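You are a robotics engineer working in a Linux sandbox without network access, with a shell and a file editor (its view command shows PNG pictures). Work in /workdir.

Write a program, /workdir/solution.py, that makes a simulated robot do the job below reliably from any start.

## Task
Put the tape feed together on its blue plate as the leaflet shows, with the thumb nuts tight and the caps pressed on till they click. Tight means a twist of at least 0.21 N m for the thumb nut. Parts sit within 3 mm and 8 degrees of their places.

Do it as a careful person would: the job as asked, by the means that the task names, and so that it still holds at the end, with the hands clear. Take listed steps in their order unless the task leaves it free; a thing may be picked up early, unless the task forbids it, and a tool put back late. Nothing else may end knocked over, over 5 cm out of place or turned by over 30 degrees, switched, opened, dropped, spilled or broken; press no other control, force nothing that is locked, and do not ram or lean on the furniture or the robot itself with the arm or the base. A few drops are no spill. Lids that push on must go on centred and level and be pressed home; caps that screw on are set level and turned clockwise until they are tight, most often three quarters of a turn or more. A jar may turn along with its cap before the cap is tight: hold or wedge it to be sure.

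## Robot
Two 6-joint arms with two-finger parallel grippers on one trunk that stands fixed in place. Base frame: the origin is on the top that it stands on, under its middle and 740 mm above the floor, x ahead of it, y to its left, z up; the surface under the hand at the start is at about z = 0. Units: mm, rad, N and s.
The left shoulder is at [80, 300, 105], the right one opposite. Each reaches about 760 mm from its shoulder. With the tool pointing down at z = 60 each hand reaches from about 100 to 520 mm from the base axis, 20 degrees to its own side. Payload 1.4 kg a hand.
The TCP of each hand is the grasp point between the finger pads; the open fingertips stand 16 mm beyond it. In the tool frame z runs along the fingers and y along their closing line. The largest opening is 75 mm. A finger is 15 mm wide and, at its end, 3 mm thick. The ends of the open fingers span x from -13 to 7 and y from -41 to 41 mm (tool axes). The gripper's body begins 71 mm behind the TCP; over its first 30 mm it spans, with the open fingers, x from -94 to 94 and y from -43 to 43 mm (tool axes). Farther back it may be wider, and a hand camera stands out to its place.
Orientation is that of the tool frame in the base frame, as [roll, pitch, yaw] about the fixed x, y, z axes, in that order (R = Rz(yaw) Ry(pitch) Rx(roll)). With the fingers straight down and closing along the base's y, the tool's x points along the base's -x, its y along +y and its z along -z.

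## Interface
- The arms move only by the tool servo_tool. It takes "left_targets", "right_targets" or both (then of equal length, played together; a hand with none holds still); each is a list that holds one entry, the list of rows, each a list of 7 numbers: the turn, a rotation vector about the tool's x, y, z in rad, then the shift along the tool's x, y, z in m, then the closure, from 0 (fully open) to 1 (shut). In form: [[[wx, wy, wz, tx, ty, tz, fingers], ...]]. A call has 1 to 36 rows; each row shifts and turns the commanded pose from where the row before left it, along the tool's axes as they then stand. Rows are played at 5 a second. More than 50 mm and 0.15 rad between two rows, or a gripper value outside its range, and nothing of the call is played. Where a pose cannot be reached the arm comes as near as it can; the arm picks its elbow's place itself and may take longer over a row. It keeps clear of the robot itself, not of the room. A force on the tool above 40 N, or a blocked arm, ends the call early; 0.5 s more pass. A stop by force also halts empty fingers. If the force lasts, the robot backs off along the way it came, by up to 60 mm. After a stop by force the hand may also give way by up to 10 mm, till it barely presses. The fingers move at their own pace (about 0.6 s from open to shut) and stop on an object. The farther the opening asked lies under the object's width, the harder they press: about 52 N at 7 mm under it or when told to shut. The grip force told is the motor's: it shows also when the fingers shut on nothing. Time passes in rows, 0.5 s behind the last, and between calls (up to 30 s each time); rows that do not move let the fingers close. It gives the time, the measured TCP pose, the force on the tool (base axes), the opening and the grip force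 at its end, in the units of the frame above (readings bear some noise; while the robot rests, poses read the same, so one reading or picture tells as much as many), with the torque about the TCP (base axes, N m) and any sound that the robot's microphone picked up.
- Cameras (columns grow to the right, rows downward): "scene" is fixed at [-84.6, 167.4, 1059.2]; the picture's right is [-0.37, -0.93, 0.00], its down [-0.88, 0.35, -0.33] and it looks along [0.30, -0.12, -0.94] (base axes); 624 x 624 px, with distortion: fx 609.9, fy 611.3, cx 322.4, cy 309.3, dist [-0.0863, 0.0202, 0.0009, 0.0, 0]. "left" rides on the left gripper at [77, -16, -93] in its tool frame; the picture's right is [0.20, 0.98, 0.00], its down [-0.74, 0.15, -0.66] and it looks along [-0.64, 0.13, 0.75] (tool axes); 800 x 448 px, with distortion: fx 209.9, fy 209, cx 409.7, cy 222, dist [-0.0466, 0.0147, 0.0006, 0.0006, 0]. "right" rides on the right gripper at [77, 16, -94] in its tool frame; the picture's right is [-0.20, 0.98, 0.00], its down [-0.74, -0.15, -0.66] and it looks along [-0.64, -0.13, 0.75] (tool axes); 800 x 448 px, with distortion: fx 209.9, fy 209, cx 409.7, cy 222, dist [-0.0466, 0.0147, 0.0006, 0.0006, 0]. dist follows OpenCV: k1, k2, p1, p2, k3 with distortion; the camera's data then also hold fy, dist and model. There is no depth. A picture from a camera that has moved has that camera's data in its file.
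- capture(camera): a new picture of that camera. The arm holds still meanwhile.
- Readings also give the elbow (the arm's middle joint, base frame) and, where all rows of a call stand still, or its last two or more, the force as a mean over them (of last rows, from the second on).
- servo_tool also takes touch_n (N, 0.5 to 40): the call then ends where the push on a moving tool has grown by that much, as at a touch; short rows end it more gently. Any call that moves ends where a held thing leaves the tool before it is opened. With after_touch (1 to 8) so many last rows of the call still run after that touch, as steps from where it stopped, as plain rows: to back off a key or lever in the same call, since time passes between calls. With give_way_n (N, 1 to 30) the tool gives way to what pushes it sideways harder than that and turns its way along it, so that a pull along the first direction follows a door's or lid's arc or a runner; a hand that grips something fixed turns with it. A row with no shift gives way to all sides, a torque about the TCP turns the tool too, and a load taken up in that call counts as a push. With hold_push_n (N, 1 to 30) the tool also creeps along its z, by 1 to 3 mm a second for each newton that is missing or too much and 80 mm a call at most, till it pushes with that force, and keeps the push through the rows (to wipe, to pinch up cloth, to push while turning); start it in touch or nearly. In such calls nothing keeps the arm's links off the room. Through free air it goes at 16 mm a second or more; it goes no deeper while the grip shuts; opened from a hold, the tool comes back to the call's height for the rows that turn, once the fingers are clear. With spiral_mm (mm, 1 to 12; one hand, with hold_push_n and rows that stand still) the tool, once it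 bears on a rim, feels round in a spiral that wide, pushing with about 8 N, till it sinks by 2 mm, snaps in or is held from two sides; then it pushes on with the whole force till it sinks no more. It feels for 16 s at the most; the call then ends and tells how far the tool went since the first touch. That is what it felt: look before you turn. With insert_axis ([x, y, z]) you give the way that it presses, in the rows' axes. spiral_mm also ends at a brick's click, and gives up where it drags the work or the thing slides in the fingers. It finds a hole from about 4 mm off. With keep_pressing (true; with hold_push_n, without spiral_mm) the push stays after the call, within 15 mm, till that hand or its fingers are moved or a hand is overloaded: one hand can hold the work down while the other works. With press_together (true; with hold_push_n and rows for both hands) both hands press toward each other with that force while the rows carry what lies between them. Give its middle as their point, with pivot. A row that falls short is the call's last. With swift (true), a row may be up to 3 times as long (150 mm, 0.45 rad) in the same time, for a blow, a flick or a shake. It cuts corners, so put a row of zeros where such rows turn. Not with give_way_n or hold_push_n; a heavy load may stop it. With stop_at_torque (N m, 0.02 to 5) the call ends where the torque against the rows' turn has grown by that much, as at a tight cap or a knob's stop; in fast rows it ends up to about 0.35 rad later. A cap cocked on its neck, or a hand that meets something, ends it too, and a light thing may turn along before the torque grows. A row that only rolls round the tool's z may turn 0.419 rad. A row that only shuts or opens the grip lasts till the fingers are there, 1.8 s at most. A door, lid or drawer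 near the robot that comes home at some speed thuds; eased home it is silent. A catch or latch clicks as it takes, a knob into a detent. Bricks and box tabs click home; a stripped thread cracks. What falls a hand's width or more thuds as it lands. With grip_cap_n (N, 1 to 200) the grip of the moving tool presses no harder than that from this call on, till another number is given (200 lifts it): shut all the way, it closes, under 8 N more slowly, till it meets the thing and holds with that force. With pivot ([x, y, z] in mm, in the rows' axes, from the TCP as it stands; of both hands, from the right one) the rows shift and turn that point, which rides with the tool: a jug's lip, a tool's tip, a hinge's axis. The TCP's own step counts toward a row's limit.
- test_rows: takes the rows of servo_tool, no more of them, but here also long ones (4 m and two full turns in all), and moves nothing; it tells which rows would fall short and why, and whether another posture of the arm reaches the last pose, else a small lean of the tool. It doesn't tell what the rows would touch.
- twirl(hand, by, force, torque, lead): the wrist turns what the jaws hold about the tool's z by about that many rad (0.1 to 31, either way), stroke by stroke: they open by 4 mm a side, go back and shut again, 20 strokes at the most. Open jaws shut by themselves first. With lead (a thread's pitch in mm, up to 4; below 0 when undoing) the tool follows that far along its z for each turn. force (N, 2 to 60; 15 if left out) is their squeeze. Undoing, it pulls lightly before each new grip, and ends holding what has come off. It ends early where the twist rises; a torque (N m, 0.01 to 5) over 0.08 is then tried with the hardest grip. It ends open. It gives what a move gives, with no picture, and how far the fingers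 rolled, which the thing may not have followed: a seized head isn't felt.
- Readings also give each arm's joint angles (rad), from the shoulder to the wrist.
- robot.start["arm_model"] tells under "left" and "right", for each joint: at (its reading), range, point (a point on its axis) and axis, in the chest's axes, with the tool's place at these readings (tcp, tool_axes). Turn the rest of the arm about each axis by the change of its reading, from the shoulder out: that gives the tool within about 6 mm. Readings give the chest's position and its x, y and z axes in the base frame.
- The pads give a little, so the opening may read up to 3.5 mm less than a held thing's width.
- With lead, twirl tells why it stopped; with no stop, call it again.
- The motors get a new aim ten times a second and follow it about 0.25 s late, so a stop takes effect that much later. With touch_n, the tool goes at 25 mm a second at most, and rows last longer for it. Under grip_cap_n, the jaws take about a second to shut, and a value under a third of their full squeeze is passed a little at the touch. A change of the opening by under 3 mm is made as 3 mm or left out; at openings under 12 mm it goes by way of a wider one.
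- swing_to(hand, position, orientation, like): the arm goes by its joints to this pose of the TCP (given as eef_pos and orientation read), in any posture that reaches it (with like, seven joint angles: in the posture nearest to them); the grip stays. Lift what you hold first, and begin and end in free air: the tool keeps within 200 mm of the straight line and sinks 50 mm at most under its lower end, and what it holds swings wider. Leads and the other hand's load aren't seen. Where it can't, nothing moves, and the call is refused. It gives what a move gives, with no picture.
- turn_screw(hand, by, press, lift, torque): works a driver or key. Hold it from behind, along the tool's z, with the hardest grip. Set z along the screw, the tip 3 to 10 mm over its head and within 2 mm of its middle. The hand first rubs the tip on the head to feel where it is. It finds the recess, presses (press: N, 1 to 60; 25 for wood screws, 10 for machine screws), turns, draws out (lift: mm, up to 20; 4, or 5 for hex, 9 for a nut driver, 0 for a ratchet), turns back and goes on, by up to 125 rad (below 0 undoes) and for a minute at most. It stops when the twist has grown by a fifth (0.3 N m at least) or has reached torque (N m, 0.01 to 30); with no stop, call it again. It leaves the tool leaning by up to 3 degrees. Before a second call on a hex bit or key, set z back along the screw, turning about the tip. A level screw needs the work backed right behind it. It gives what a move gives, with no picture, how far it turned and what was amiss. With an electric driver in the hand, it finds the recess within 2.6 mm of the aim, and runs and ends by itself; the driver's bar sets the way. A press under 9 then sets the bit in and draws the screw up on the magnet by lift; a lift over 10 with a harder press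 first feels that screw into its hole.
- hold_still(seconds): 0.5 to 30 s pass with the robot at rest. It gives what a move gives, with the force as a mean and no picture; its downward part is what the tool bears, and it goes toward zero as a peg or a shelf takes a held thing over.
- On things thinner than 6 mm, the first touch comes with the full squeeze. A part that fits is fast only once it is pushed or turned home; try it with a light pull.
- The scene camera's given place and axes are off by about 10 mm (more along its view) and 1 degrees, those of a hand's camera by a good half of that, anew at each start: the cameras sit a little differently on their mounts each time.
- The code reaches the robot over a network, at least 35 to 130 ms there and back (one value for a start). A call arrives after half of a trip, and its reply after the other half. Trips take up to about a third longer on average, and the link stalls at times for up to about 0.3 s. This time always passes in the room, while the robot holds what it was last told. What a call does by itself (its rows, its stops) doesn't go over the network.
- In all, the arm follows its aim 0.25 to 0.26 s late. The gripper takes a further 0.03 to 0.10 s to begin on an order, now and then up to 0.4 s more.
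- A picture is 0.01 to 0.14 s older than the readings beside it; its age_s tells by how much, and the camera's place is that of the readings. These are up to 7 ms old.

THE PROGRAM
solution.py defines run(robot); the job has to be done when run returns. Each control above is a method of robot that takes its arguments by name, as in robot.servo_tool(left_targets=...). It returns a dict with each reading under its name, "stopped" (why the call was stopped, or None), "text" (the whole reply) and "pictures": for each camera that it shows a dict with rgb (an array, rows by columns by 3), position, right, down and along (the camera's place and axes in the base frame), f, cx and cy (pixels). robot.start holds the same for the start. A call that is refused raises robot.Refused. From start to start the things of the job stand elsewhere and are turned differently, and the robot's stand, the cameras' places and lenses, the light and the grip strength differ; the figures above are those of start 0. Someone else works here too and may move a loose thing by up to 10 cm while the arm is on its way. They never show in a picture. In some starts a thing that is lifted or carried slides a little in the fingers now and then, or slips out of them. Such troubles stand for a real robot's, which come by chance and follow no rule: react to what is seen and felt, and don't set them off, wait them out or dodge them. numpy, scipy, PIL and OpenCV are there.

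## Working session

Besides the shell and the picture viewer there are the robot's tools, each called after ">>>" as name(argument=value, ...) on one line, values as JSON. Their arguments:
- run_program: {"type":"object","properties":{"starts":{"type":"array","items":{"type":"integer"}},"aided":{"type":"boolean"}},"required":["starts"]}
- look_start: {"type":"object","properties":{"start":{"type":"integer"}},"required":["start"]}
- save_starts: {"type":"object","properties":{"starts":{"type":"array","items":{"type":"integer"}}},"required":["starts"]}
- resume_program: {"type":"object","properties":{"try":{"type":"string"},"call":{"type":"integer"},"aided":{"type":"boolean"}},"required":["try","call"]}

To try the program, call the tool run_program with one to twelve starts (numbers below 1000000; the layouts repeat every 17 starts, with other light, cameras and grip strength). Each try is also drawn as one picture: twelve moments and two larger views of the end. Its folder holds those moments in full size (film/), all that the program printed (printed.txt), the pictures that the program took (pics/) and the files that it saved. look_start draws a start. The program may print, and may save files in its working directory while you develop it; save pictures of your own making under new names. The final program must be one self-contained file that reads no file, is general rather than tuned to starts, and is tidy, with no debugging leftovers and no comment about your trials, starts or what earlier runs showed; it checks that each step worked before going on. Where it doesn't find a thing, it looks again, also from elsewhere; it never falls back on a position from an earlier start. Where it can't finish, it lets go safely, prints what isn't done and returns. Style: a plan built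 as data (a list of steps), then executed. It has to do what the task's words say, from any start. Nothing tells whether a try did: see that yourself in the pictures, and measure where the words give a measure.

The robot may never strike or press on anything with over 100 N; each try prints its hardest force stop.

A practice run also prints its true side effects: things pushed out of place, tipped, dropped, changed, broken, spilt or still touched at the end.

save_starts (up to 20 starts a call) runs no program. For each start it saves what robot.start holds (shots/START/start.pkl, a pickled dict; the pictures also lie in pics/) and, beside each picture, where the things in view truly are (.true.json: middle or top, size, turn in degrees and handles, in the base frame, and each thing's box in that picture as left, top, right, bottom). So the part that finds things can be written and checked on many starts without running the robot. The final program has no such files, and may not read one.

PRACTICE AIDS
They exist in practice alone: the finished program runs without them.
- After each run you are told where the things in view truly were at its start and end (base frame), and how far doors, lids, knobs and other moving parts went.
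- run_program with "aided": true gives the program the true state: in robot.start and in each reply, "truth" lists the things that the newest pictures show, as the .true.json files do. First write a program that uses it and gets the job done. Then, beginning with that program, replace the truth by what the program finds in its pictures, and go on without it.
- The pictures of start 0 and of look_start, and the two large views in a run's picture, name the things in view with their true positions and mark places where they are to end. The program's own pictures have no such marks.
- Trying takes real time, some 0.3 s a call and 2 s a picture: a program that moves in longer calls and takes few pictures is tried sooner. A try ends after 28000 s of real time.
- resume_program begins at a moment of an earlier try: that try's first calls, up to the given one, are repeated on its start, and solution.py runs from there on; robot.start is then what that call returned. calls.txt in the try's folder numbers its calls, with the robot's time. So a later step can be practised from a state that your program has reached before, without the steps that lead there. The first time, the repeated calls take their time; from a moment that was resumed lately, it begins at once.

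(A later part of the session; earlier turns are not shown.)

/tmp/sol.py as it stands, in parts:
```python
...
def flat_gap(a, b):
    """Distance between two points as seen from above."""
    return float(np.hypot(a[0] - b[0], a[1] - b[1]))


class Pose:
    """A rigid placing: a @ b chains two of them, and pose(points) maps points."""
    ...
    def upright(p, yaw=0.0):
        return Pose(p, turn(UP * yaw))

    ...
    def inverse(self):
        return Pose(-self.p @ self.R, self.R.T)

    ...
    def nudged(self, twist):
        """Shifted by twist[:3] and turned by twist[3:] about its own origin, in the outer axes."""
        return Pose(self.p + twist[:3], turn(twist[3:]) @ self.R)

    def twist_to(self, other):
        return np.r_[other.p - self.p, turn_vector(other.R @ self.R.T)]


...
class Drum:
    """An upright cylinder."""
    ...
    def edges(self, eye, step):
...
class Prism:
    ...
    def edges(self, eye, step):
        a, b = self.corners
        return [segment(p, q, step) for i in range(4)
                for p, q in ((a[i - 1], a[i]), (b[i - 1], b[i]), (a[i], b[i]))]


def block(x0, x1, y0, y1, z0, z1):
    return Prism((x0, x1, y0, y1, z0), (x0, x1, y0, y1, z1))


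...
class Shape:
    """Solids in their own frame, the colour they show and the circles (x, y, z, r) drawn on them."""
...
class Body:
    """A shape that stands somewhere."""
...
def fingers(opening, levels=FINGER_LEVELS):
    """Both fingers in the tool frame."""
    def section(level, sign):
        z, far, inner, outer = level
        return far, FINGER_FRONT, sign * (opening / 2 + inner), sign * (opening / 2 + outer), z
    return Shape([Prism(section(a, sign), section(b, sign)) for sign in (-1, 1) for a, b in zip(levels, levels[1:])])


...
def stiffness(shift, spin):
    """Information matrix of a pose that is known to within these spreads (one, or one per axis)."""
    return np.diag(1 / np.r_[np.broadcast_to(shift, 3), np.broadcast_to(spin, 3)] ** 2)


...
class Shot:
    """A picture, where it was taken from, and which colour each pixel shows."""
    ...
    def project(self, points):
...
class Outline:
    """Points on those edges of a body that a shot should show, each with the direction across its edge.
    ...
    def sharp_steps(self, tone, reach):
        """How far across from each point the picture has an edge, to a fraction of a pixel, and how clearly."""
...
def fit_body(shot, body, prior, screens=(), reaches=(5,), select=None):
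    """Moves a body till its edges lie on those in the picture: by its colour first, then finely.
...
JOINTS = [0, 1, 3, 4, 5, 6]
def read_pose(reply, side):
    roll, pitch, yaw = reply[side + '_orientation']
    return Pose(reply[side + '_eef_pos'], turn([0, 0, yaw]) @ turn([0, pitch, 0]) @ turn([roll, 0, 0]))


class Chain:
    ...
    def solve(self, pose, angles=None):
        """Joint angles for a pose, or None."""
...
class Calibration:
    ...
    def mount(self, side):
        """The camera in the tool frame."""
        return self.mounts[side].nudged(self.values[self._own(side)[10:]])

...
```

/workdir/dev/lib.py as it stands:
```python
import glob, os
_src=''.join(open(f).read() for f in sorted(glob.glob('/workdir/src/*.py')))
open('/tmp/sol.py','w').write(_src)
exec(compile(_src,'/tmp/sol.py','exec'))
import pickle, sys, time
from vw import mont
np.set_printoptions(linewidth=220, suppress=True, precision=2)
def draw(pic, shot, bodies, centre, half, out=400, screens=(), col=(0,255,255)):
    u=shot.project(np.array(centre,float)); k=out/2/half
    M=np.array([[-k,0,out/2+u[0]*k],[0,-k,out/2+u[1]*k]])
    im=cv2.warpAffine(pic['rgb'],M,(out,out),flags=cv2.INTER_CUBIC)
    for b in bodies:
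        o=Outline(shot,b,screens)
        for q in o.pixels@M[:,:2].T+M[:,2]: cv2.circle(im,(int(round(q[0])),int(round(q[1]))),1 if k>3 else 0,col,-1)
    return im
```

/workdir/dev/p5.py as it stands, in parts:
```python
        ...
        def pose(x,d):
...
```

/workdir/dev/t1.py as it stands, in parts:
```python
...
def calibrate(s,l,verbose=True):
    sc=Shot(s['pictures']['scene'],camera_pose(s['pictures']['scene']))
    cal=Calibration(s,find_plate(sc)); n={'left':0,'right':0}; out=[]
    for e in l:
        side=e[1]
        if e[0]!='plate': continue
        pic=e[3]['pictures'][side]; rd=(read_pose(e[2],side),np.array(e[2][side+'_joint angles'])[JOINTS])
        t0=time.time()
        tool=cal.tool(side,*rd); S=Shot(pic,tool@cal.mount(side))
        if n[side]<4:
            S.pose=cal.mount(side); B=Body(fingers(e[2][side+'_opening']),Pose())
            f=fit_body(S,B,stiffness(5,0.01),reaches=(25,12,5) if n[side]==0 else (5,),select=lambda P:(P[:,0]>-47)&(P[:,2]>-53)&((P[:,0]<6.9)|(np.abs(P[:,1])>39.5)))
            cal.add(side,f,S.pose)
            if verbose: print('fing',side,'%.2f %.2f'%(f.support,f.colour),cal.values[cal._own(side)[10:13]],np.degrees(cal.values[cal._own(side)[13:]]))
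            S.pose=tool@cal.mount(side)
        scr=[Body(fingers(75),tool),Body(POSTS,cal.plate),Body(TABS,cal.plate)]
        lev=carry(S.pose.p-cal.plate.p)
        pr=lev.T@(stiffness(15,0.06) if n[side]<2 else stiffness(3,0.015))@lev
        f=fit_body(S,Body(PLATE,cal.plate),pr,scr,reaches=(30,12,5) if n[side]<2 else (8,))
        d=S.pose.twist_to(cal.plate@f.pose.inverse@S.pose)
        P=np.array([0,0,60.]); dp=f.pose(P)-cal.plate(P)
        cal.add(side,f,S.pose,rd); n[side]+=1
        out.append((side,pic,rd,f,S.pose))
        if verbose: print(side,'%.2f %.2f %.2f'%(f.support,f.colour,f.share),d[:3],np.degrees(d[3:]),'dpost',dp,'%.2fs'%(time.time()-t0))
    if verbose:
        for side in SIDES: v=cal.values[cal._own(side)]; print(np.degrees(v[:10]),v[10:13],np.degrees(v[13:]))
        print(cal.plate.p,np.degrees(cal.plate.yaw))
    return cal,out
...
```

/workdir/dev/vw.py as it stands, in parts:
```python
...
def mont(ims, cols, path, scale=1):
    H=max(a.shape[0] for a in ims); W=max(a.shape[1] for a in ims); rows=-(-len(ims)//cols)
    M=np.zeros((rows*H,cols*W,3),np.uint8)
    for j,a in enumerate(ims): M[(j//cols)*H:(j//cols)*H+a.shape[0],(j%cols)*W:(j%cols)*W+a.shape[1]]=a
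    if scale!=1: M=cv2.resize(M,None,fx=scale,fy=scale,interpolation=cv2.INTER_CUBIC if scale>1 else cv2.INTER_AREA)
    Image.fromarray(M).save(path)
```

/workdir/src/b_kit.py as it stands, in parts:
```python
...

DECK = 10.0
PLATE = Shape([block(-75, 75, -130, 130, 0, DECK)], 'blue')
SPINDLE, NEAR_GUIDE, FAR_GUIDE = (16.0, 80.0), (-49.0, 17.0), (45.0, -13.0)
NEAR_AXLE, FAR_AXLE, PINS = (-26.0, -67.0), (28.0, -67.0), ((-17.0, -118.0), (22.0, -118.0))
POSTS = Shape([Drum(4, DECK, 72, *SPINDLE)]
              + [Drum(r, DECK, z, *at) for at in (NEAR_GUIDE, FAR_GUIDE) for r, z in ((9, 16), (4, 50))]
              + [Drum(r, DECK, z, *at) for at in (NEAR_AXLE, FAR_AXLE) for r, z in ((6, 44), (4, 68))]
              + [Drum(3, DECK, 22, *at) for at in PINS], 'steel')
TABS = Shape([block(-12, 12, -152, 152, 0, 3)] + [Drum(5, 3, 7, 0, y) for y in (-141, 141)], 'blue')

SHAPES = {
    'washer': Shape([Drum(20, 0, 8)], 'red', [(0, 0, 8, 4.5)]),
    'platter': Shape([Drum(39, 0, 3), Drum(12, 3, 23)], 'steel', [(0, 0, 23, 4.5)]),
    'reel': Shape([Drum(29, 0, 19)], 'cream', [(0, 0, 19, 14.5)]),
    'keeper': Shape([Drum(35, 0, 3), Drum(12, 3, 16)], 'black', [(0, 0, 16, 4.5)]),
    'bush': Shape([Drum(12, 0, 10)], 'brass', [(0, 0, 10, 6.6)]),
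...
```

View /workdir/v/a.png

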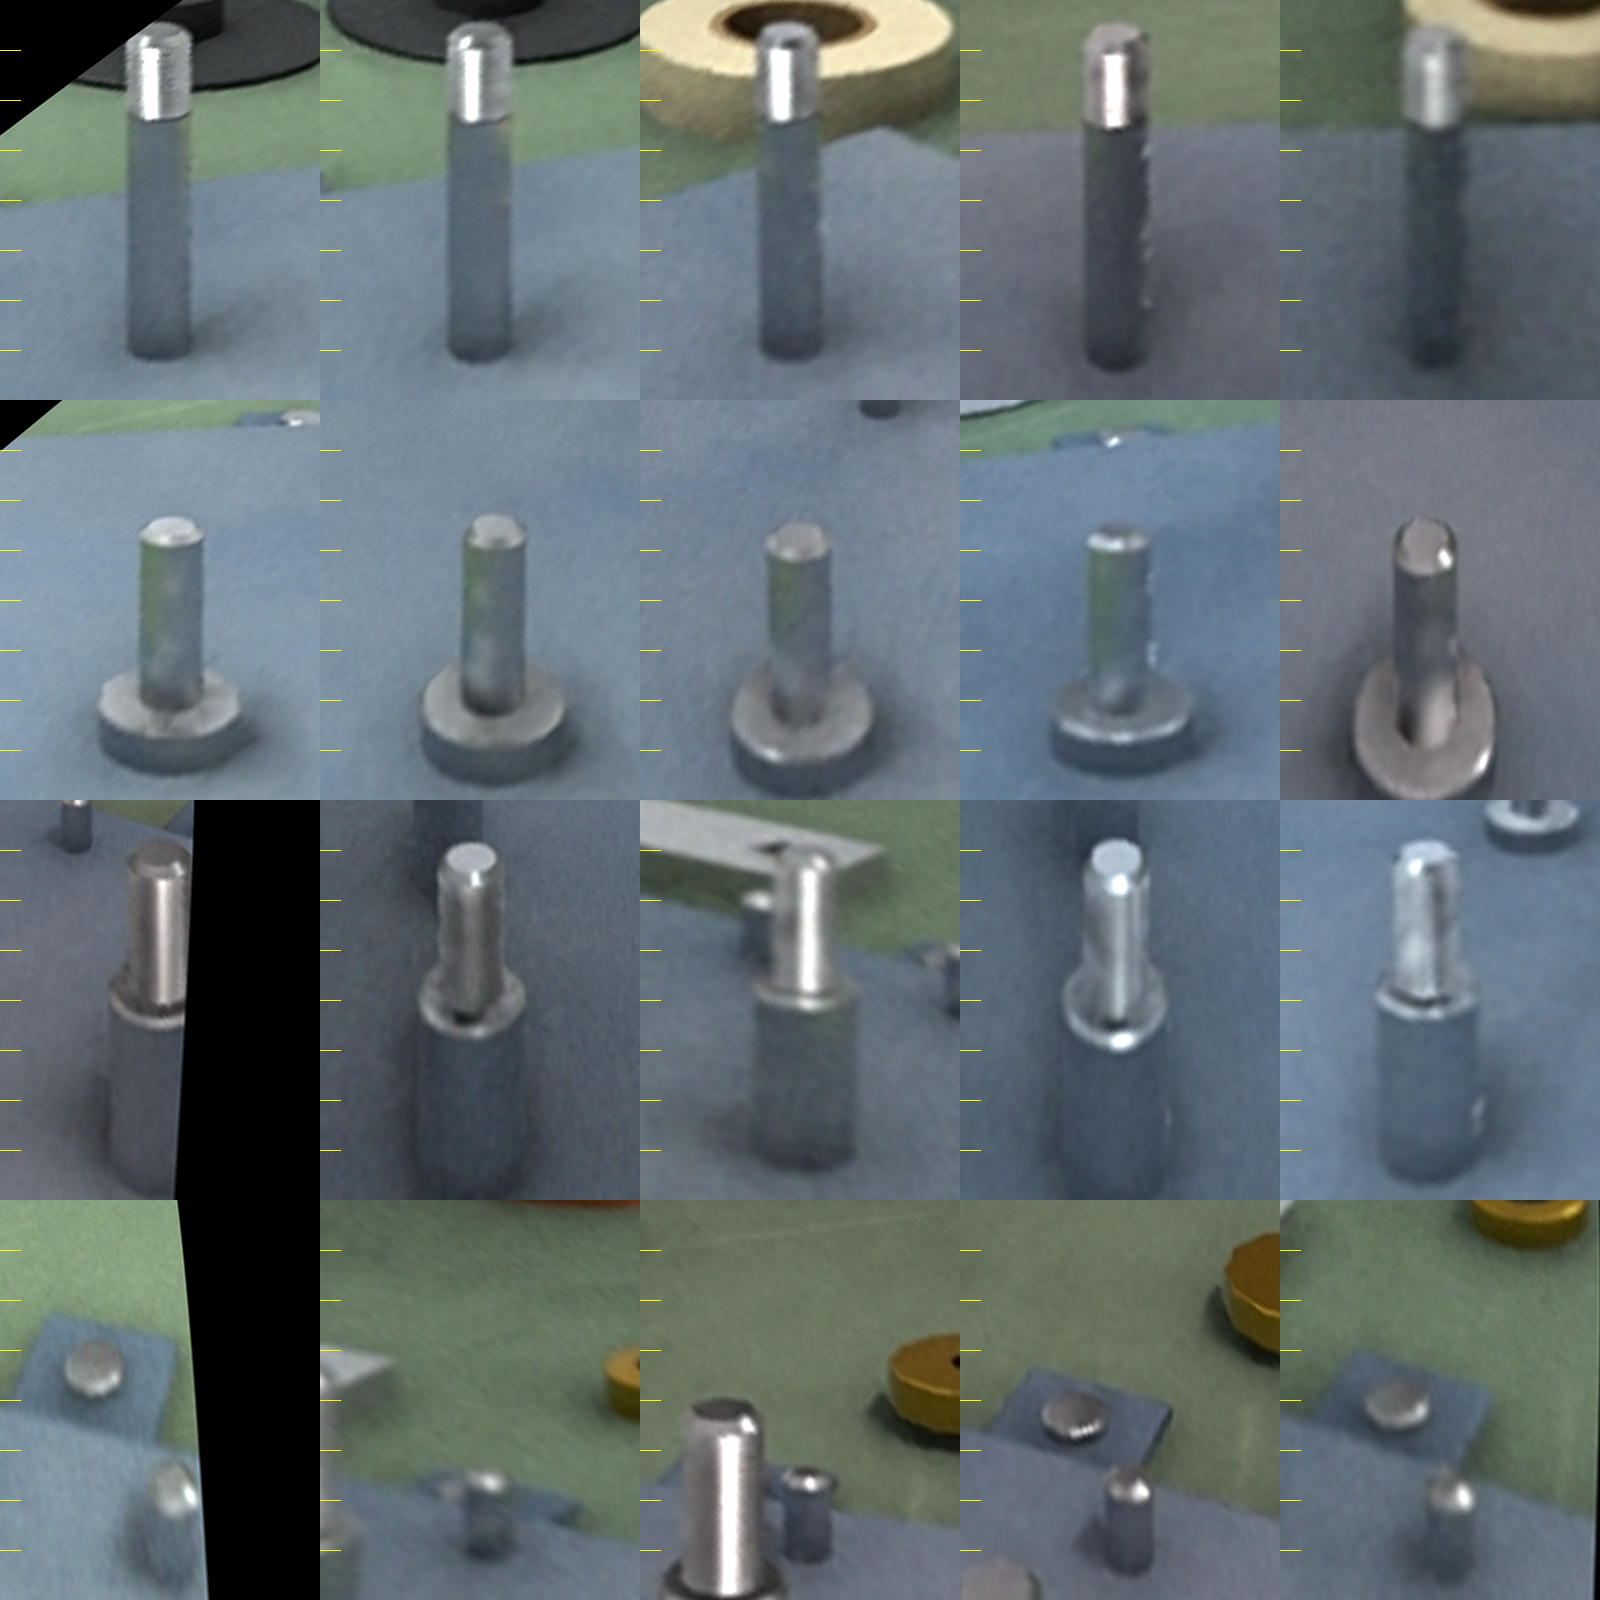

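```bash
cd /workdir; cat > dev/ba.py <<'E'
import sys; sys.path.insert(0,'dev')
from lib import *
def bundle(shots, make, P, fixed, prior_pose, rounds=((3,),(2.5,),(1.5,),(1.5,)), screens=None, poses=None, verbose=True, hueonly=False, sig=3.0):
    """shots[i].pose fixed; body pose per view free. make(P)->Shape"""
    names=[k for k in P if k not in fixed]; P0=dict(P)
    poses=poses or [Pose() for _ in shots]; first=list(poses)
    for (reach,) in rounds:
        H=np.eye(len(names))/sig**2; g=np.array([(P0[k]-P[k])/sig**2 for k in names]); back=[]; sups=[]
        shape=make(P); pert=[]
        for k in names:
            pert.append([make({**P,k:P[k]+e}) for e in (0.01,-0.01)])
        for i,S in enumerate(shots):
            body=Body(shape,poses[i]); eye=poses[i].inverse(S.pose.p); pixel=np.linalg.norm(eye)/S.focal[0]
            o=Outline(S,body,screens[i] if screens else [])
            if len(o.points)<10: back.append(None); continue
            allp,_=shape.edges(eye,1.6*pixel)
            idx={tuple(p):j for j,p in enumerate(allp)}; sel=np.array([idx[tuple(p)] for p in o.points])
            off,tr=o.sharp_steps(S.tone,reach)
            w=o.weights*tr/((reach/4)**2+off**2)/3
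            world=poses[i](o.points)
            r=np.stack([((S.project(world+0.01*a)-o.pixels)*o.normals).sum(1)*100 for a in np.eye(3)],1)
            A=np.c_[r,np.cross(world-poses[i].p,r)]
            B=np.zeros((len(off),len(names)))
            for j in range(len(names)):
                for sh,e in zip(pert[j],(0.01,-0.01)):
                    q,_=sh.edges(eye,1.6*pixel)
                    if len(q)==len(allp) and np.abs(q-allp).max()<0.1:
                        B[:,j]=(((q-allp)[sel]@poses[i].R.T)*r).sum(1)/e; break
            pp=prior_pose[i] if isinstance(prior_pose,list) else prior_pose
            AA=A.T@(A*w[:,None])+pp; AB=A.T@(B*w[:,None]); Ag=A.T@(w*off)+pp@poses[i].twist_to(first[i])
            iA=np.linalg.inv(AA)
            H+=B.T@(B*w[:,None])-AB.T@iA@AB; g+=B.T@(w*off)-AB.T@iA@Ag
            back.append((iA,AB,Ag)); sups.append(o.weights@((np.abs(off)<0.75)&(tr>0.02))/o.weights.sum())
        d=np.linalg.solve(H,g)
        for k,x in zip(names,d): P[k]+=x
        for i,b in enumerate(back):
            if b: poses[i]=poses[i].nudged(b[0]@(b[2]-b[1]@d))
        if verbose: print(reach,'sup %.3f'%np.mean(sups),'maxd %.2f'%np.abs(d).max(),flush=True)
    sd=np.sqrt(np.diag(np.linalg.inv(H)))
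    print(' '.join('%s=%.2f(%.2f)'%(k,P[k],s) for k,s in zip(names,sd)))
    return P,poses
E
cat > dev/t5.py <<'E'
import sys; sys.path.insert(0,'dev')
from ba import *
V=pickle.load(open('/tmp/views.pkl','rb'))
def make(P):
    D=P['D']
    s=[block(-P['L'],P['L'],-P['W'],P['W'],0,D), Drum(P['rs'],D,P['zs'],P['sx'],P['sy'])]
    for a in 'nf':
        s+=[Drum(P['rc'],D,P['zc'],P['g'+a+'x'],P['g'+a+'y']),Drum(P['rg'],P['zc'],P['zg'],P['g'+a+'x'],P['g'+a+'y'])]
        s+=[Drum(P['ra'],D,P['za'],P['a'+a+'x'],P['a'+a+'y']),Drum(P['rt'],P['za'],P['zt'],P['a'+a+'x'],P['a'+a+'y'])]
        s+=[Drum(P['rp'],D,P['zp'],P['p'+a+'x'],P['p'+a+'y'])]
    s+=[block(-P['tw'],P['tw'],P['W'],P['tl'],0,P['tz']),block(-P['tw'],P['tw'],-P['tl'],-P['W'],0,P['tz'])]
    return Shape(s,'blue')
for run in sys.argv[1:]:
    P=dict(D=10,L=75,W=130,rs=4,zs=72,sx=16,sy=80,rc=9,zc=18,rg=4,zg=52,gnx=-49,gny=16,gfx=45,gfy=-13,ra=6.5,za=41,rt=4,zt=67,anx=-26,any=-67,afx=28,afy=-67,rp=3,zp=21.5,pnx=-17,pny=-118,pfx=22,pfy=-118,tw=11,tl=152,tz=3)
    P={k:float(v) for k,v in P.items()}
    shots=[];scr=[]
    for r,side,pic,p,R,sup in V:
        if sup<0.85 or r!=run: continue
        S=Shot(pic,Pose(p,R)); shots.append(S)
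        tool=S.pose@Pose([81,16 if side=='right' else -12,-95],np.array([[-0.2,0.98,0],[-0.74,-0.15,-0.66],[-0.64,-0.13,0.75]]).T if side=='right' else np.array([[0.2,0.98,0],[-0.74,0.15,-0.66],[-0.64,0.13,0.75]]).T).inverse
        scr.append([Body(fingers(75),tool)])
    print(run,len(shots))
    bundle(shots,make,P,['W'],stiffness(3,0.02),rounds=[(4,),(4,),(3,),(2.5,),(2,),(1.5,),(1.5,),(1.5,),(1.5,),(1.5,)],screens=scr,verbose=False)
E
(python dev/t5.py 005_start0 005_start7 > /tmp/o1 &) ; python dev/t5.py 005_start3 007_start7; sleep 20; cat /tmp/o1
```

```text
005_start3 38
D=9.86(0.06) L=74.95(0.02) rs=3.68(0.02) zs=72.82(0.11) sx=15.42(0.05) sy=80.84(0.04) rc=8.88(0.02) zc=17.57(0.08) rg=3.67(0.02) zg=51.24(0.09) gnx=-47.97(0.03) gny=18.26(0.04) gfx=45.70(0.04) gfy=-11.96(0.03) ra=6.39(0.02) za=41.87(0.08) rt=3.77(0.02) zt=68.28(0.09) anx=-26.68(0.04) any=-66.24(0.04) afx=27.71(0.04) afy=-66.27(0.04) rp=2.77(0.02) zp=24.83(0.10) pnx=-18.78(0.06) pny=-116.59(0.06) pfx=19.56(0.06) pfy=-116.60(0.05) tw=11.64(0.03) tl=152.36(0.05) tz=2.04(0.08)
007_start7 12
D=7.93(0.11) L=74.75(0.03) rs=3.96(0.02) zs=70.60(0.16) sx=15.34(0.06) sy=80.48(0.07) rc=8.76(0.02) zc=16.07(0.14) rg=3.84(0.02) zg=49.51(0.14) gnx=-47.99(0.04) gny=18.01(0.06) gfx=45.43(0.05) gfy=-12.09(0.05) ra=6.49(0.03) za=40.16(0.15) rt=3.28(0.03) zt=65.59(0.18) anx=-26.75(0.05) any=-66.58(0.06) afx=27.67(0.06) afy=-66.35(0.06) rp=2.64(0.04) zp=22.53(0.18) pnx=-19.02(0.08) pny=-116.73(0.09) pfx=19.37(0.10) pfy=-116.80(0.09) tw=11.63(0.03) tl=152.62(0.08) tz=0.11(0.12)
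005_start0 31
D=11.53(0.06) L=74.68(0.02) rs=3.80(0.02) zs=74.16(0.11) sx=15.32(0.05) sy=80.75(0.04) rc=8.80(0.02) zc=19.38(0.08) rg=3.75(0.02) zg=53.00(0.09) gnx=-48.12(0.03) gny=18.31(0.04) gfx=45.53(0.04) gfy=-12.00(0.03) ra=6.43(0.02) za=43.96(0.08) rt=3.97(0.02) zt=69.89(0.09) anx=-26.90(0.04) any=-66.34(0.04) afx=27.49(0.04) afy=-66.41(0.03) rp=2.81(0.03) zp=26.66(0.11) pnx=-19.00(0.06) pny=-116.81(0.06) pfx=19.31(0.06) pfy=-116.74(0.05) tw=11.70(0.03) tl=152.56(0.04) tz=3.80(0.08)
005_start7 21
D=10.74(0.09) L=74.79(0.03) rs=3.71(0.03) zs=73.87(0.15) sx=15.29(0.07) sy=80.77(0.07) rc=8.74(0.02) zc=18.59(0.12) rg=3.71(0.02) zg=52.25(0.13) gnx=-48.10(0.04) gny=18.09(0.06) gfx=45.55(0.06) gfy=-12.03(0.05) ra=6.34(0.02) za=42.91(0.12) rt=3.52(0.03) zt=70.00(0.13) anx=-26.91(0.05) any=-66.25(0.05) afx=27.45(0.06) afy=-66.24(0.05) rp=2.64(0.03) zp=25.97(0.14) pnx=-19.16(0.07) pny=-116.60(0.07) pfx=19.37(0.08) pfy=-116.72(0.06) tw=11.47(0.04) tl=152.22(0.06) tz=2.93(0.12)
```

```bash
cd /workdir; python - <<'E'
import re
s=open('src/b_kit.py').read()
a=s.index('DECK = 10.0'); b=s.index('SHAPES = {')
s=s[:a]+'''DECK = 10.0
SPINDLE, NEAR_GUIDE, FAR_GUIDE = (15.2, 80.75), (-48.25, 18.2), (45.35, -12.0)
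NEAR_AXLE, FAR_AXLE, PINS = (-27.1, -66.3), (27.3, -66.3), ((-19.2, -116.7), (19.2, -116.7))
PLATE = Shape([block(-74.9, 74.9, -130, 130, 0, DECK), block(-11.6, 11.6, 130, 152.4, 0, 2.3),
               block(-11.6, 11.6, -152.4, -130, 0, 2.3), Drum(3.8, DECK, 72.9, *SPINDLE)]
              + [Drum(r, DECK, z, *at) for at in (NEAR_GUIDE, FAR_GUIDE) for r, z in ((8.8, 17.9), (3.8, 51.5))]
              + [Drum(r, DECK, z, *at) for at in (NEAR_AXLE, FAR_AXLE) for r, z in ((6.4, 42.2), (3.8, 68.4))]
              + [Drum(2.8, DECK, 25, *at) for at in PINS], 'blue')

'''+s[b:]
open('src/b_kit.py','w').write(s)
E
sed -i 's/,Body(POSTS,cal.plate),Body(TABS,cal.plate)\]/]/' dev/t1.py
python dev/t1.py runs/007_start7 | grep -v fing
cat > dev/t6.py <<'E'
import sys; sys.path.insert(0,'dev')
from lib import *
from t1 import calibrate
s,l=pickle.load(open('runs/007_start7/log.pkl','rb'))
cal,out=calibrate(s,l,False)
NAME={'brake washer':'washer','reel platter':'platter','small tape reel':'reel','keeper disc':'keeper','roller bush':'bush','roller bridge':'bridge','thumb nut':'nut','post cap':'cap'}
ims={};V=[]
for e in l:
    if e[0]=='plate': continue
    side=e[1]; pic=e[3]['pictures'][side]; rd=(read_pose(e[2],side),np.array(e[2][side+'_joint angles'])[JOINTS])
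    tool=cal.tool(side,*rd); S=Shot(pic,tool@cal.mount(side))
    t=min([t for t in s['truth'] if t['name']==e[0]],key=lambda t:flat_gap(t['centre'],tool.p))
    k=NAME.get(e[0],e[0]); yaw=np.radians(t['yaw'])+(np.pi/2 if k in('bridge','tape guide') else 0)
    P=Pose.upright([*t['centre'][:2],0],yaw)
    f=fit_body(S,Body(SHAPES[k],P),stiffness([6,6,2],[0.005,0.005,0.05]),[Body(fingers(75),tool)],reaches=(10,5))
    print(k,side,f.pose.p-P.p,'%.2f %.2f %.2f'%(f.support,f.colour,f.share))
    V.append((k,pic,S.pose.p,S.pose.R,tool.p,tool.R,f.pose.p,f.pose.R))
    ims.setdefault(k,[]).append(draw(pic,S,[Body(SHAPES[k],f.pose)],f.pose([0,0,10]),22+t['size'][1]*0.6,out=300))
pickle.dump(V,open('/tmp/pv.pkl','wb'))
mont([im for k in ims for im in (ims[k]+[ims[k][0]*0]*3)[:3]],6,'v/a.png')
E
python dev/t6.py
```

```text
right 0.78 0.90 0.99 [-4.52 11.18 -1.36] [-1.32  0.59 -0.72] dpost [ 3.43 -7.39  6.47] 0.27s
right 0.82 0.93 0.99 [-0.46  1.15  1.78] [-0.03  0.33  0.27] dpost [ 1.77 -1.45 -1.27] 0.21s
right 0.84 0.87 0.99 [-1.65  0.78  0.34] [-0.4   0.17 -0.15] dpost [1.71 0.27 0.64] 0.19s
right 0.79 0.95 0.88 [-0.06  0.36 -1.78] [-0.27  0.36 -0.07] dpost [0.65 0.22 2.44] 0.19s
right 0.68 0.87 0.71 [-2.42 -5.89 -1.39] [ 0.27 -0.81  0.09] dpost [0.89 5.23 0.11] 0.08s
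right 0.86 0.91 0.99 [-0.83  0.55 -0.03] [-0.06 -0.1   0.21] dpost [ 1.11 -0.65  0.07] 0.10s
right 0.81 0.94 0.80 [-0.75  0.77 -0.7 ] [-0.24  0.05 -0.09] dpost [ 0.57 -0.05  1.62] 0.09s
right 0.78 0.96 0.91 [-0.25  0.27  0.19] [-0.25  0.15 -0.02] dpost [0.55 0.31 0.51] 0.10s
right 0.72 0.96 0.88 [-1.5   1.33 -0.47] [-0.27 -0.12 -0.07] dpost [ 1.04 -0.58  1.01] 0.10s
right 0.82 0.81 0.86 [-1.33  0.14 -1.53] [-0.16 -0.2  -0.15] dpost [0.31 0.39 1.88] 0.09s
right 0.80 0.94 0.84 [-0.5   0.5   0.13] [-0.2  -0.12  0.22] dpost [ 0.85 -0.47  0.2 ] 0.09s
right 0.80 0.96 0.90 [0.31 0.24 0.82] [-0.07  0.04 -0.08] dpost [-0.47 -0.04 -0.6 ] 0.10s
left 0.69 0.94 0.95 [-3.97 -1.41 -1.87] [ 2.94 -0.19  0.67] dpost [ 3.32 -6.18  2.53] 0.31s
left 0.81 0.93 1.00 [ 2.28 -1.18 -1.02] [0.38 0.18 0.05] dpost [-1.88  0.25  1.26] 0.27s
left 0.72 0.92 0.93 [-1.2  -1.23 -1.24] [ 0.2  -0.06 -0.2 ] dpost [1.13 1.15 1.2 ] 0.24s
left 0.83 0.94 0.93 [0.53 0.27 1.04] [-0.33  0.1   0.21] dpost [-0.59  0.34 -1.42] 0.24s
left 0.81 0.95 0.92 [ 0.15 -0.46 -0.74] [ 0.18  0.16 -0.  ] dpost [0.25 0.03 1.15] 0.11s
left 0.81 0.94 0.93 [ 0.31 -0.2   1.34] [-0.14  0.12 -0.33] dpost [ 0.31  0.79 -1.4 ] 0.13s
left 0.71 0.93 0.84 [-0.5  -0.97 -1.07] [ 0.07 -0.05 -0.08] dpost [0.43 0.93 1.04] 0.13s
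left 0.77 0.93 1.00 [0.63 0.54 1.19] [-0.23 -0.01 -0.19] dpost [-0.79  0.17 -1.03] 0.12s
left 0.76 0.92 1.00 [ 0.79  0.77 -0.31] [-0.02  0.07 -0.2 ] dpost [-0.75 -0.59  0.37] 0.12s
left 0.84 0.95 0.85 [-0.35 -0.77  0.32] [-0.12  0.15 -0.22] dpost [ 1.15  1.35 -0.36] 0.12s
left 0.82 0.97 0.91 [ 0.61 -0.8   0.6 ] [0.35 0.02 0.12] dpost [-0.69 -0.14 -0.2 ] 0.12s
left 0.68 0.92 1.00 [-0.47 -0.78 -1.64] [ 0.22 -0.11 -0.2 ] dpost [0.03 0.6  1.26] 0.13s
[ 0.79  0.25 -0.13  1.2   2.6   0.77  0.14  0.08  0.15 -0.14] [ 4.81  5.32 -3.37] [-0.5   0.45  0.22]
[ 0.18 -0.03  0.27  1.    0.81  0.5   0.21  0.08 -0.19 -0.35] [ 4.79 -0.25 -1.56] [ 0.65 -0.24  0.29]
[360.52  70.49   0.  ] 0.11136418791640933Traceback (most recent call last):
  File "/workdir/dev/t6.py", line 12, in <module>
    t=min([t for t in s['truth'] if t['name']==e[0]],key=lambda t:flat_gap(t['centre'],tool.p))
ValueError: min() iterable argument is empty
```

View /workdir/v/a.png

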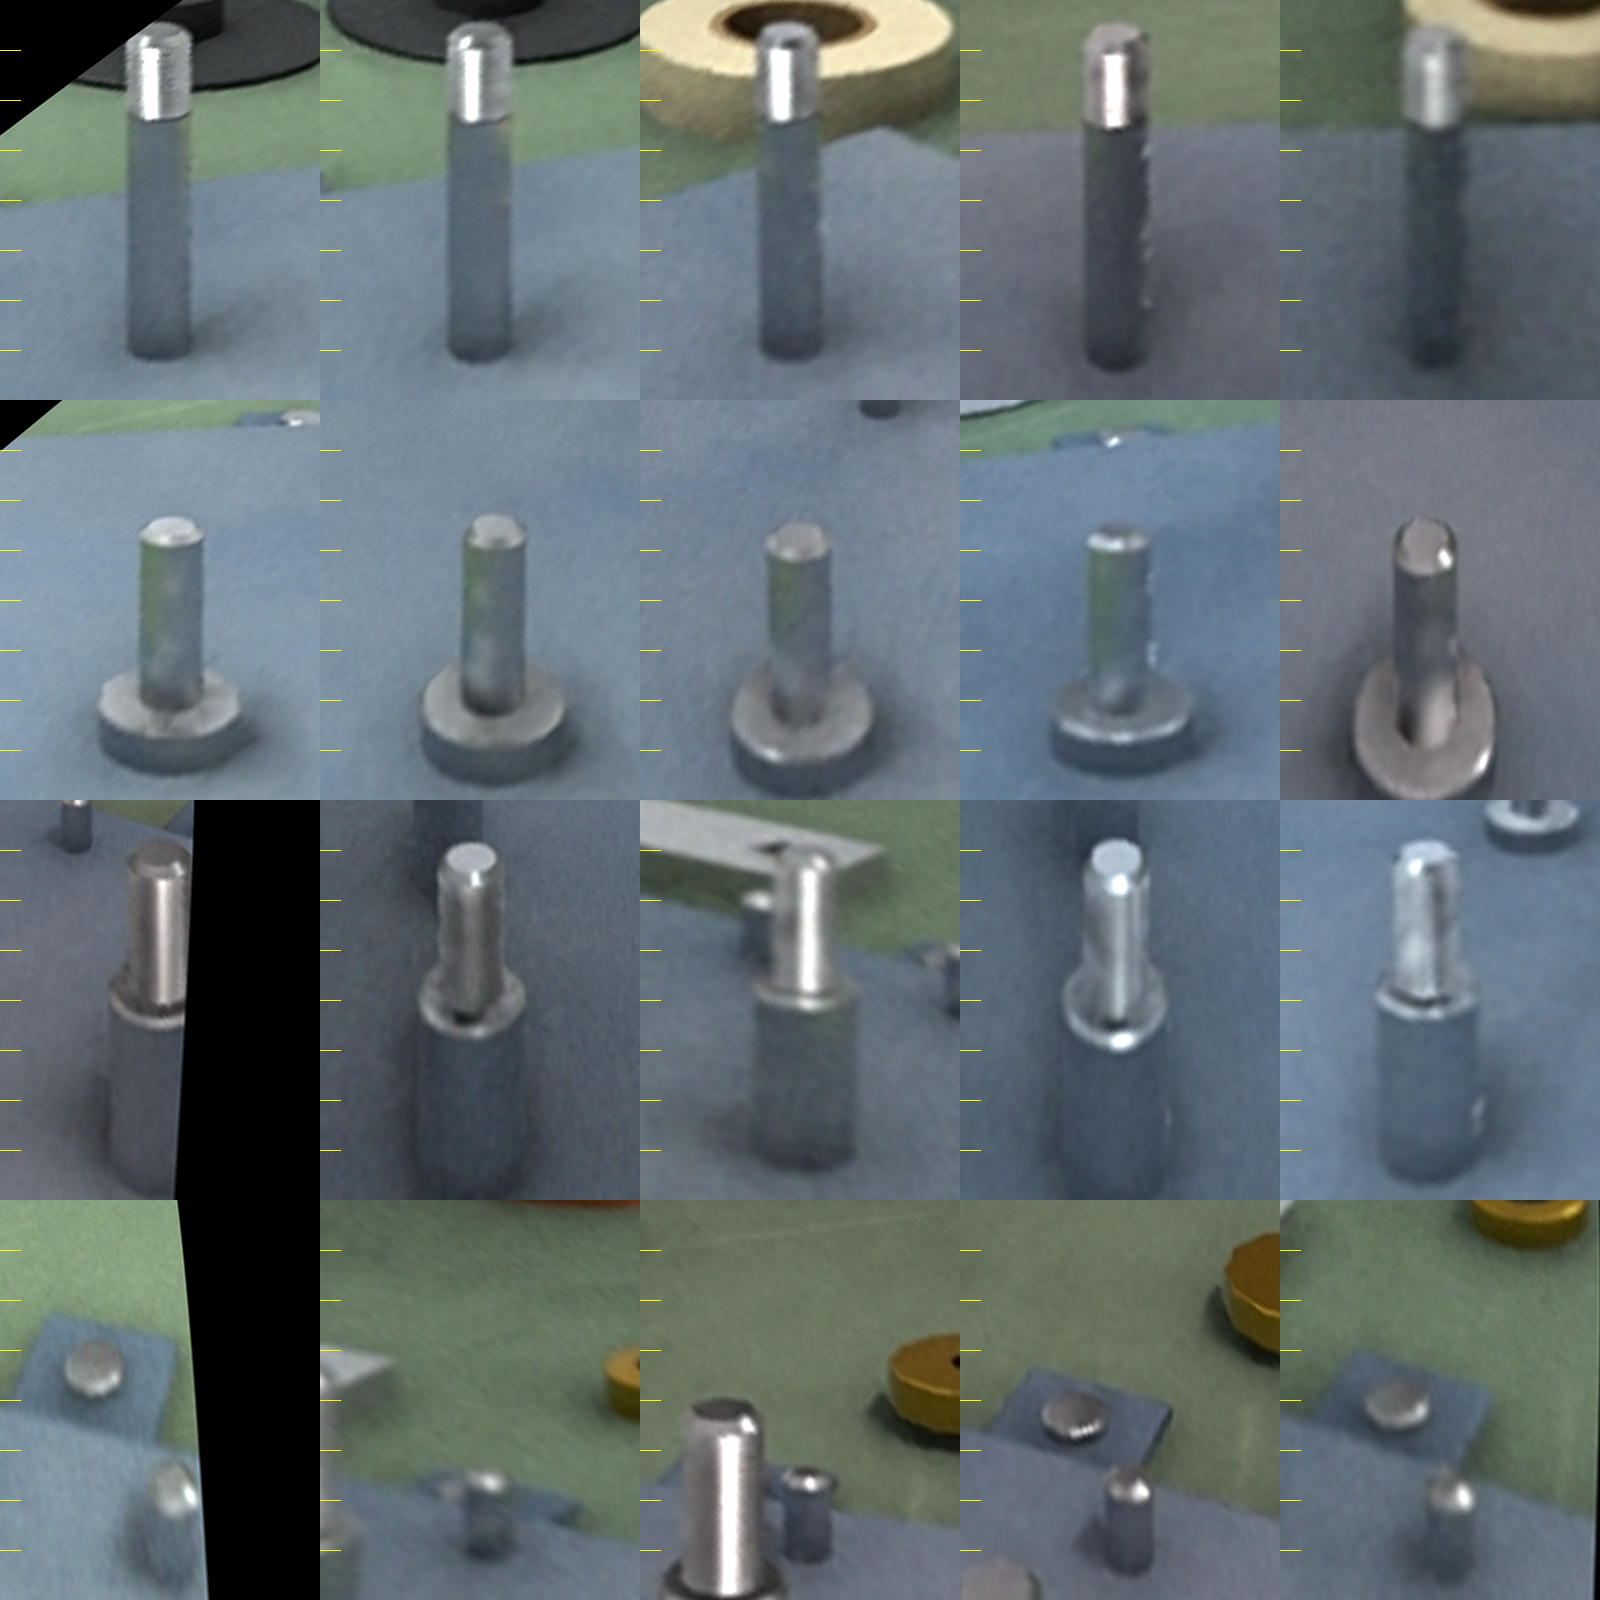

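```bash
cd /workdir; sed -i "s/if e\[0\]=='plate': continue/if e[0] in('plate','grip'): continue/" dev/t6.py; python dev/t6.py | awk '{printf "%s; ", $0} NR%3==0{print ""}'; cat > dev/t2.py <<'E'
import sys; sys.path.insert(0,'dev')
from lib import *
from t1 import calibrate
s,l=pickle.load(open(sys.argv[1]+'/log.pkl','rb'))
cal,out=calibrate(s,l,False)
ims=[]
for k in sys.argv[2:]:
    side,pic,rd,f,pose=out[int(k)]
    S=Shot(pic,pose)
    ims.append(draw(pic,S,[Body(PLATE,f.pose)],f.pose.p,250,out=700))
mont(ims,2,'v/b.png')
E
python dev/t2.py runs/007_start7 4 8
```

```text
bush right [-6.7   0.5  -1.07] 0.97 1.00 1.00; bush right [-6.71 -0.33 -0.97] 0.88 1.00 1.00; bush right [-5.26  0.27 -1.53] 0.88 1.00 1.00; 
bush right [-6.61 -1.14 -0.43] 0.81 1.00 1.00; pinch roller right [-5.72 -1.49 -0.08] 0.96 1.00 1.00; pinch roller right [-6.91 -0.74 -0.12] 0.87 1.00 1.00; 
pinch roller right [-5.35 -0.63  0.59] 0.93 1.00 1.00; pinch roller right [-5.52 -1.81 -0.36] 0.73 1.00 1.00; bridge right [-2.19 -2.33 -0.06] 0.36 0.56 0.87; 
bridge right [-5.48 -0.13 -2.58] 0.50 0.89 0.98; bridge right [-3.34  3.56 -1.16] 0.72 0.97 1.00; bridge right [-2.49 -3.73 -2.9 ] 0.45 0.65 1.00; 
guide roller right [-4.84  0.86 -1.89] 0.83 1.00 1.00; guide roller right [-3.91  1.95 -1.8 ] 0.70 1.00 1.00; guide roller right [-4.72  1.01 -2.36] 0.79 0.86 1.00; 
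guide roller right [-6.95 -1.21 -2.61] 0.83 1.00 1.00; guide roller right [-7.42  0.02 -1.95] 0.86 0.98 1.00; guide roller right [-6.3  -0.29 -1.75] 0.79 0.88 1.00; 
guide roller right [-6.73 -2.49 -2.54] 0.80 1.00 1.00; tape guide right [-5.08 -0.23 -0.39] 0.77 0.92 1.00; tape guide right [-5.4   0.85 -0.39] 0.72 0.98 1.00; 
tape guide right [-5.63  0.7  -0.12] 0.78 0.98 1.00; tape guide right [-5.02  0.15 -0.29] 0.69 0.98 1.00; nut right [-2.98  0.3  -1.84] 0.78 1.00 1.00; 
nut right [-5.44  0.99 -0.02] 0.74 1.00 1.00; nut right [-5.08  1.14  0.5 ] 0.80 1.00 1.00; nut right [-4.06  0.53 -2.35] 0.80 1.00 1.00; 
cap right [-5.94 -1.9  -3.83] 0.96 1.00 1.00; cap right [-6.41  0.11 -3.82] 0.96 1.00 1.00; cap right [-5.87 -0.04 -2.79] 0.93 1.00 1.00; 
cap right [-6.8  -1.69 -2.74] 0.91 1.00 1.00; washer left [-4.36  1.69 -0.17] 0.95 1.00 1.00; washer left [-3.81  1.32 -0.87] 0.98 1.00 1.00; 
washer left [-5.05  2.63 -0.2 ] 1.00 1.00 1.00; washer left [-5.13  0.99 -0.16] 0.98 1.00 1.00; platter left [-5.94  4.59 -0.03] 0.75 1.00 1.00; 
platter left [-5.49  4.7  -0.07] 0.75 1.00 1.00; platter left [-5.48  4.62 -0.02] 0.75 1.00 1.00; platter left [-5.63  4.66  0.19] 0.76 1.00 1.00; 
reel left [-4.45  0.67 -2.2 ] 0.84 1.00 1.00; reel left [-4.39  2.   -2.54] 0.70 1.00 1.00; reel left [-4.13  1.07 -1.85] 0.78 0.99 1.00; 
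keeper left [-5.69  4.78 -2.21] 0.86 1.00 1.00; keeper left [-6.18  3.67 -2.25] 0.81 1.00 1.00; keeper left [-5.04  2.7  -1.43] 0.82 1.00 1.00; 
keeper left [-5.12  0.72 -2.7 ] 0.81 1.00 1.00; bush left [-4.33  1.06  1.08] 0.92 1.00 1.00; bush left [-4.16  0.69  0.24] 0.88 1.00 1.00; 
bush left [-3.94  0.12 -0.27] 0.90 1.00 1.00; bush left [-5.6  -0.13 -1.42] 0.79 1.00 1.00; drive roller left [-4.89  0.    2.94] 0.82 1.00 1.00; 
drive roller left [-5.7   0.87  3.4 ] 0.75 1.00 1.00; drive roller left [-4.81 -0.34  2.17] 0.85 1.00 1.00; drive roller left [-6.96 -0.4   2.79] 0.72 1.00 1.00; 
nut left [-4.4   1.79 -2.65] 0.80 1.00 1.00; nut left [-6.27  3.4  -1.5 ] 0.83 0.98 1.00; nut left [-4.61  3.09 -1.52] 0.77 1.00 1.00; 
nut left [-4.94  1.92 -2.86] 0.80 1.00 1.00; nut left [-6.41 -5.24 -0.86] 0.70 1.00 1.00; nut left [-4.65 -1.71  1.41] 0.69 1.00 1.00; 
nut left [-2.84 -2.39  0.35] 0.83 1.00 1.00; nut left [-6.19 -1.87  0.07] 0.79 1.00 1.00; 
```

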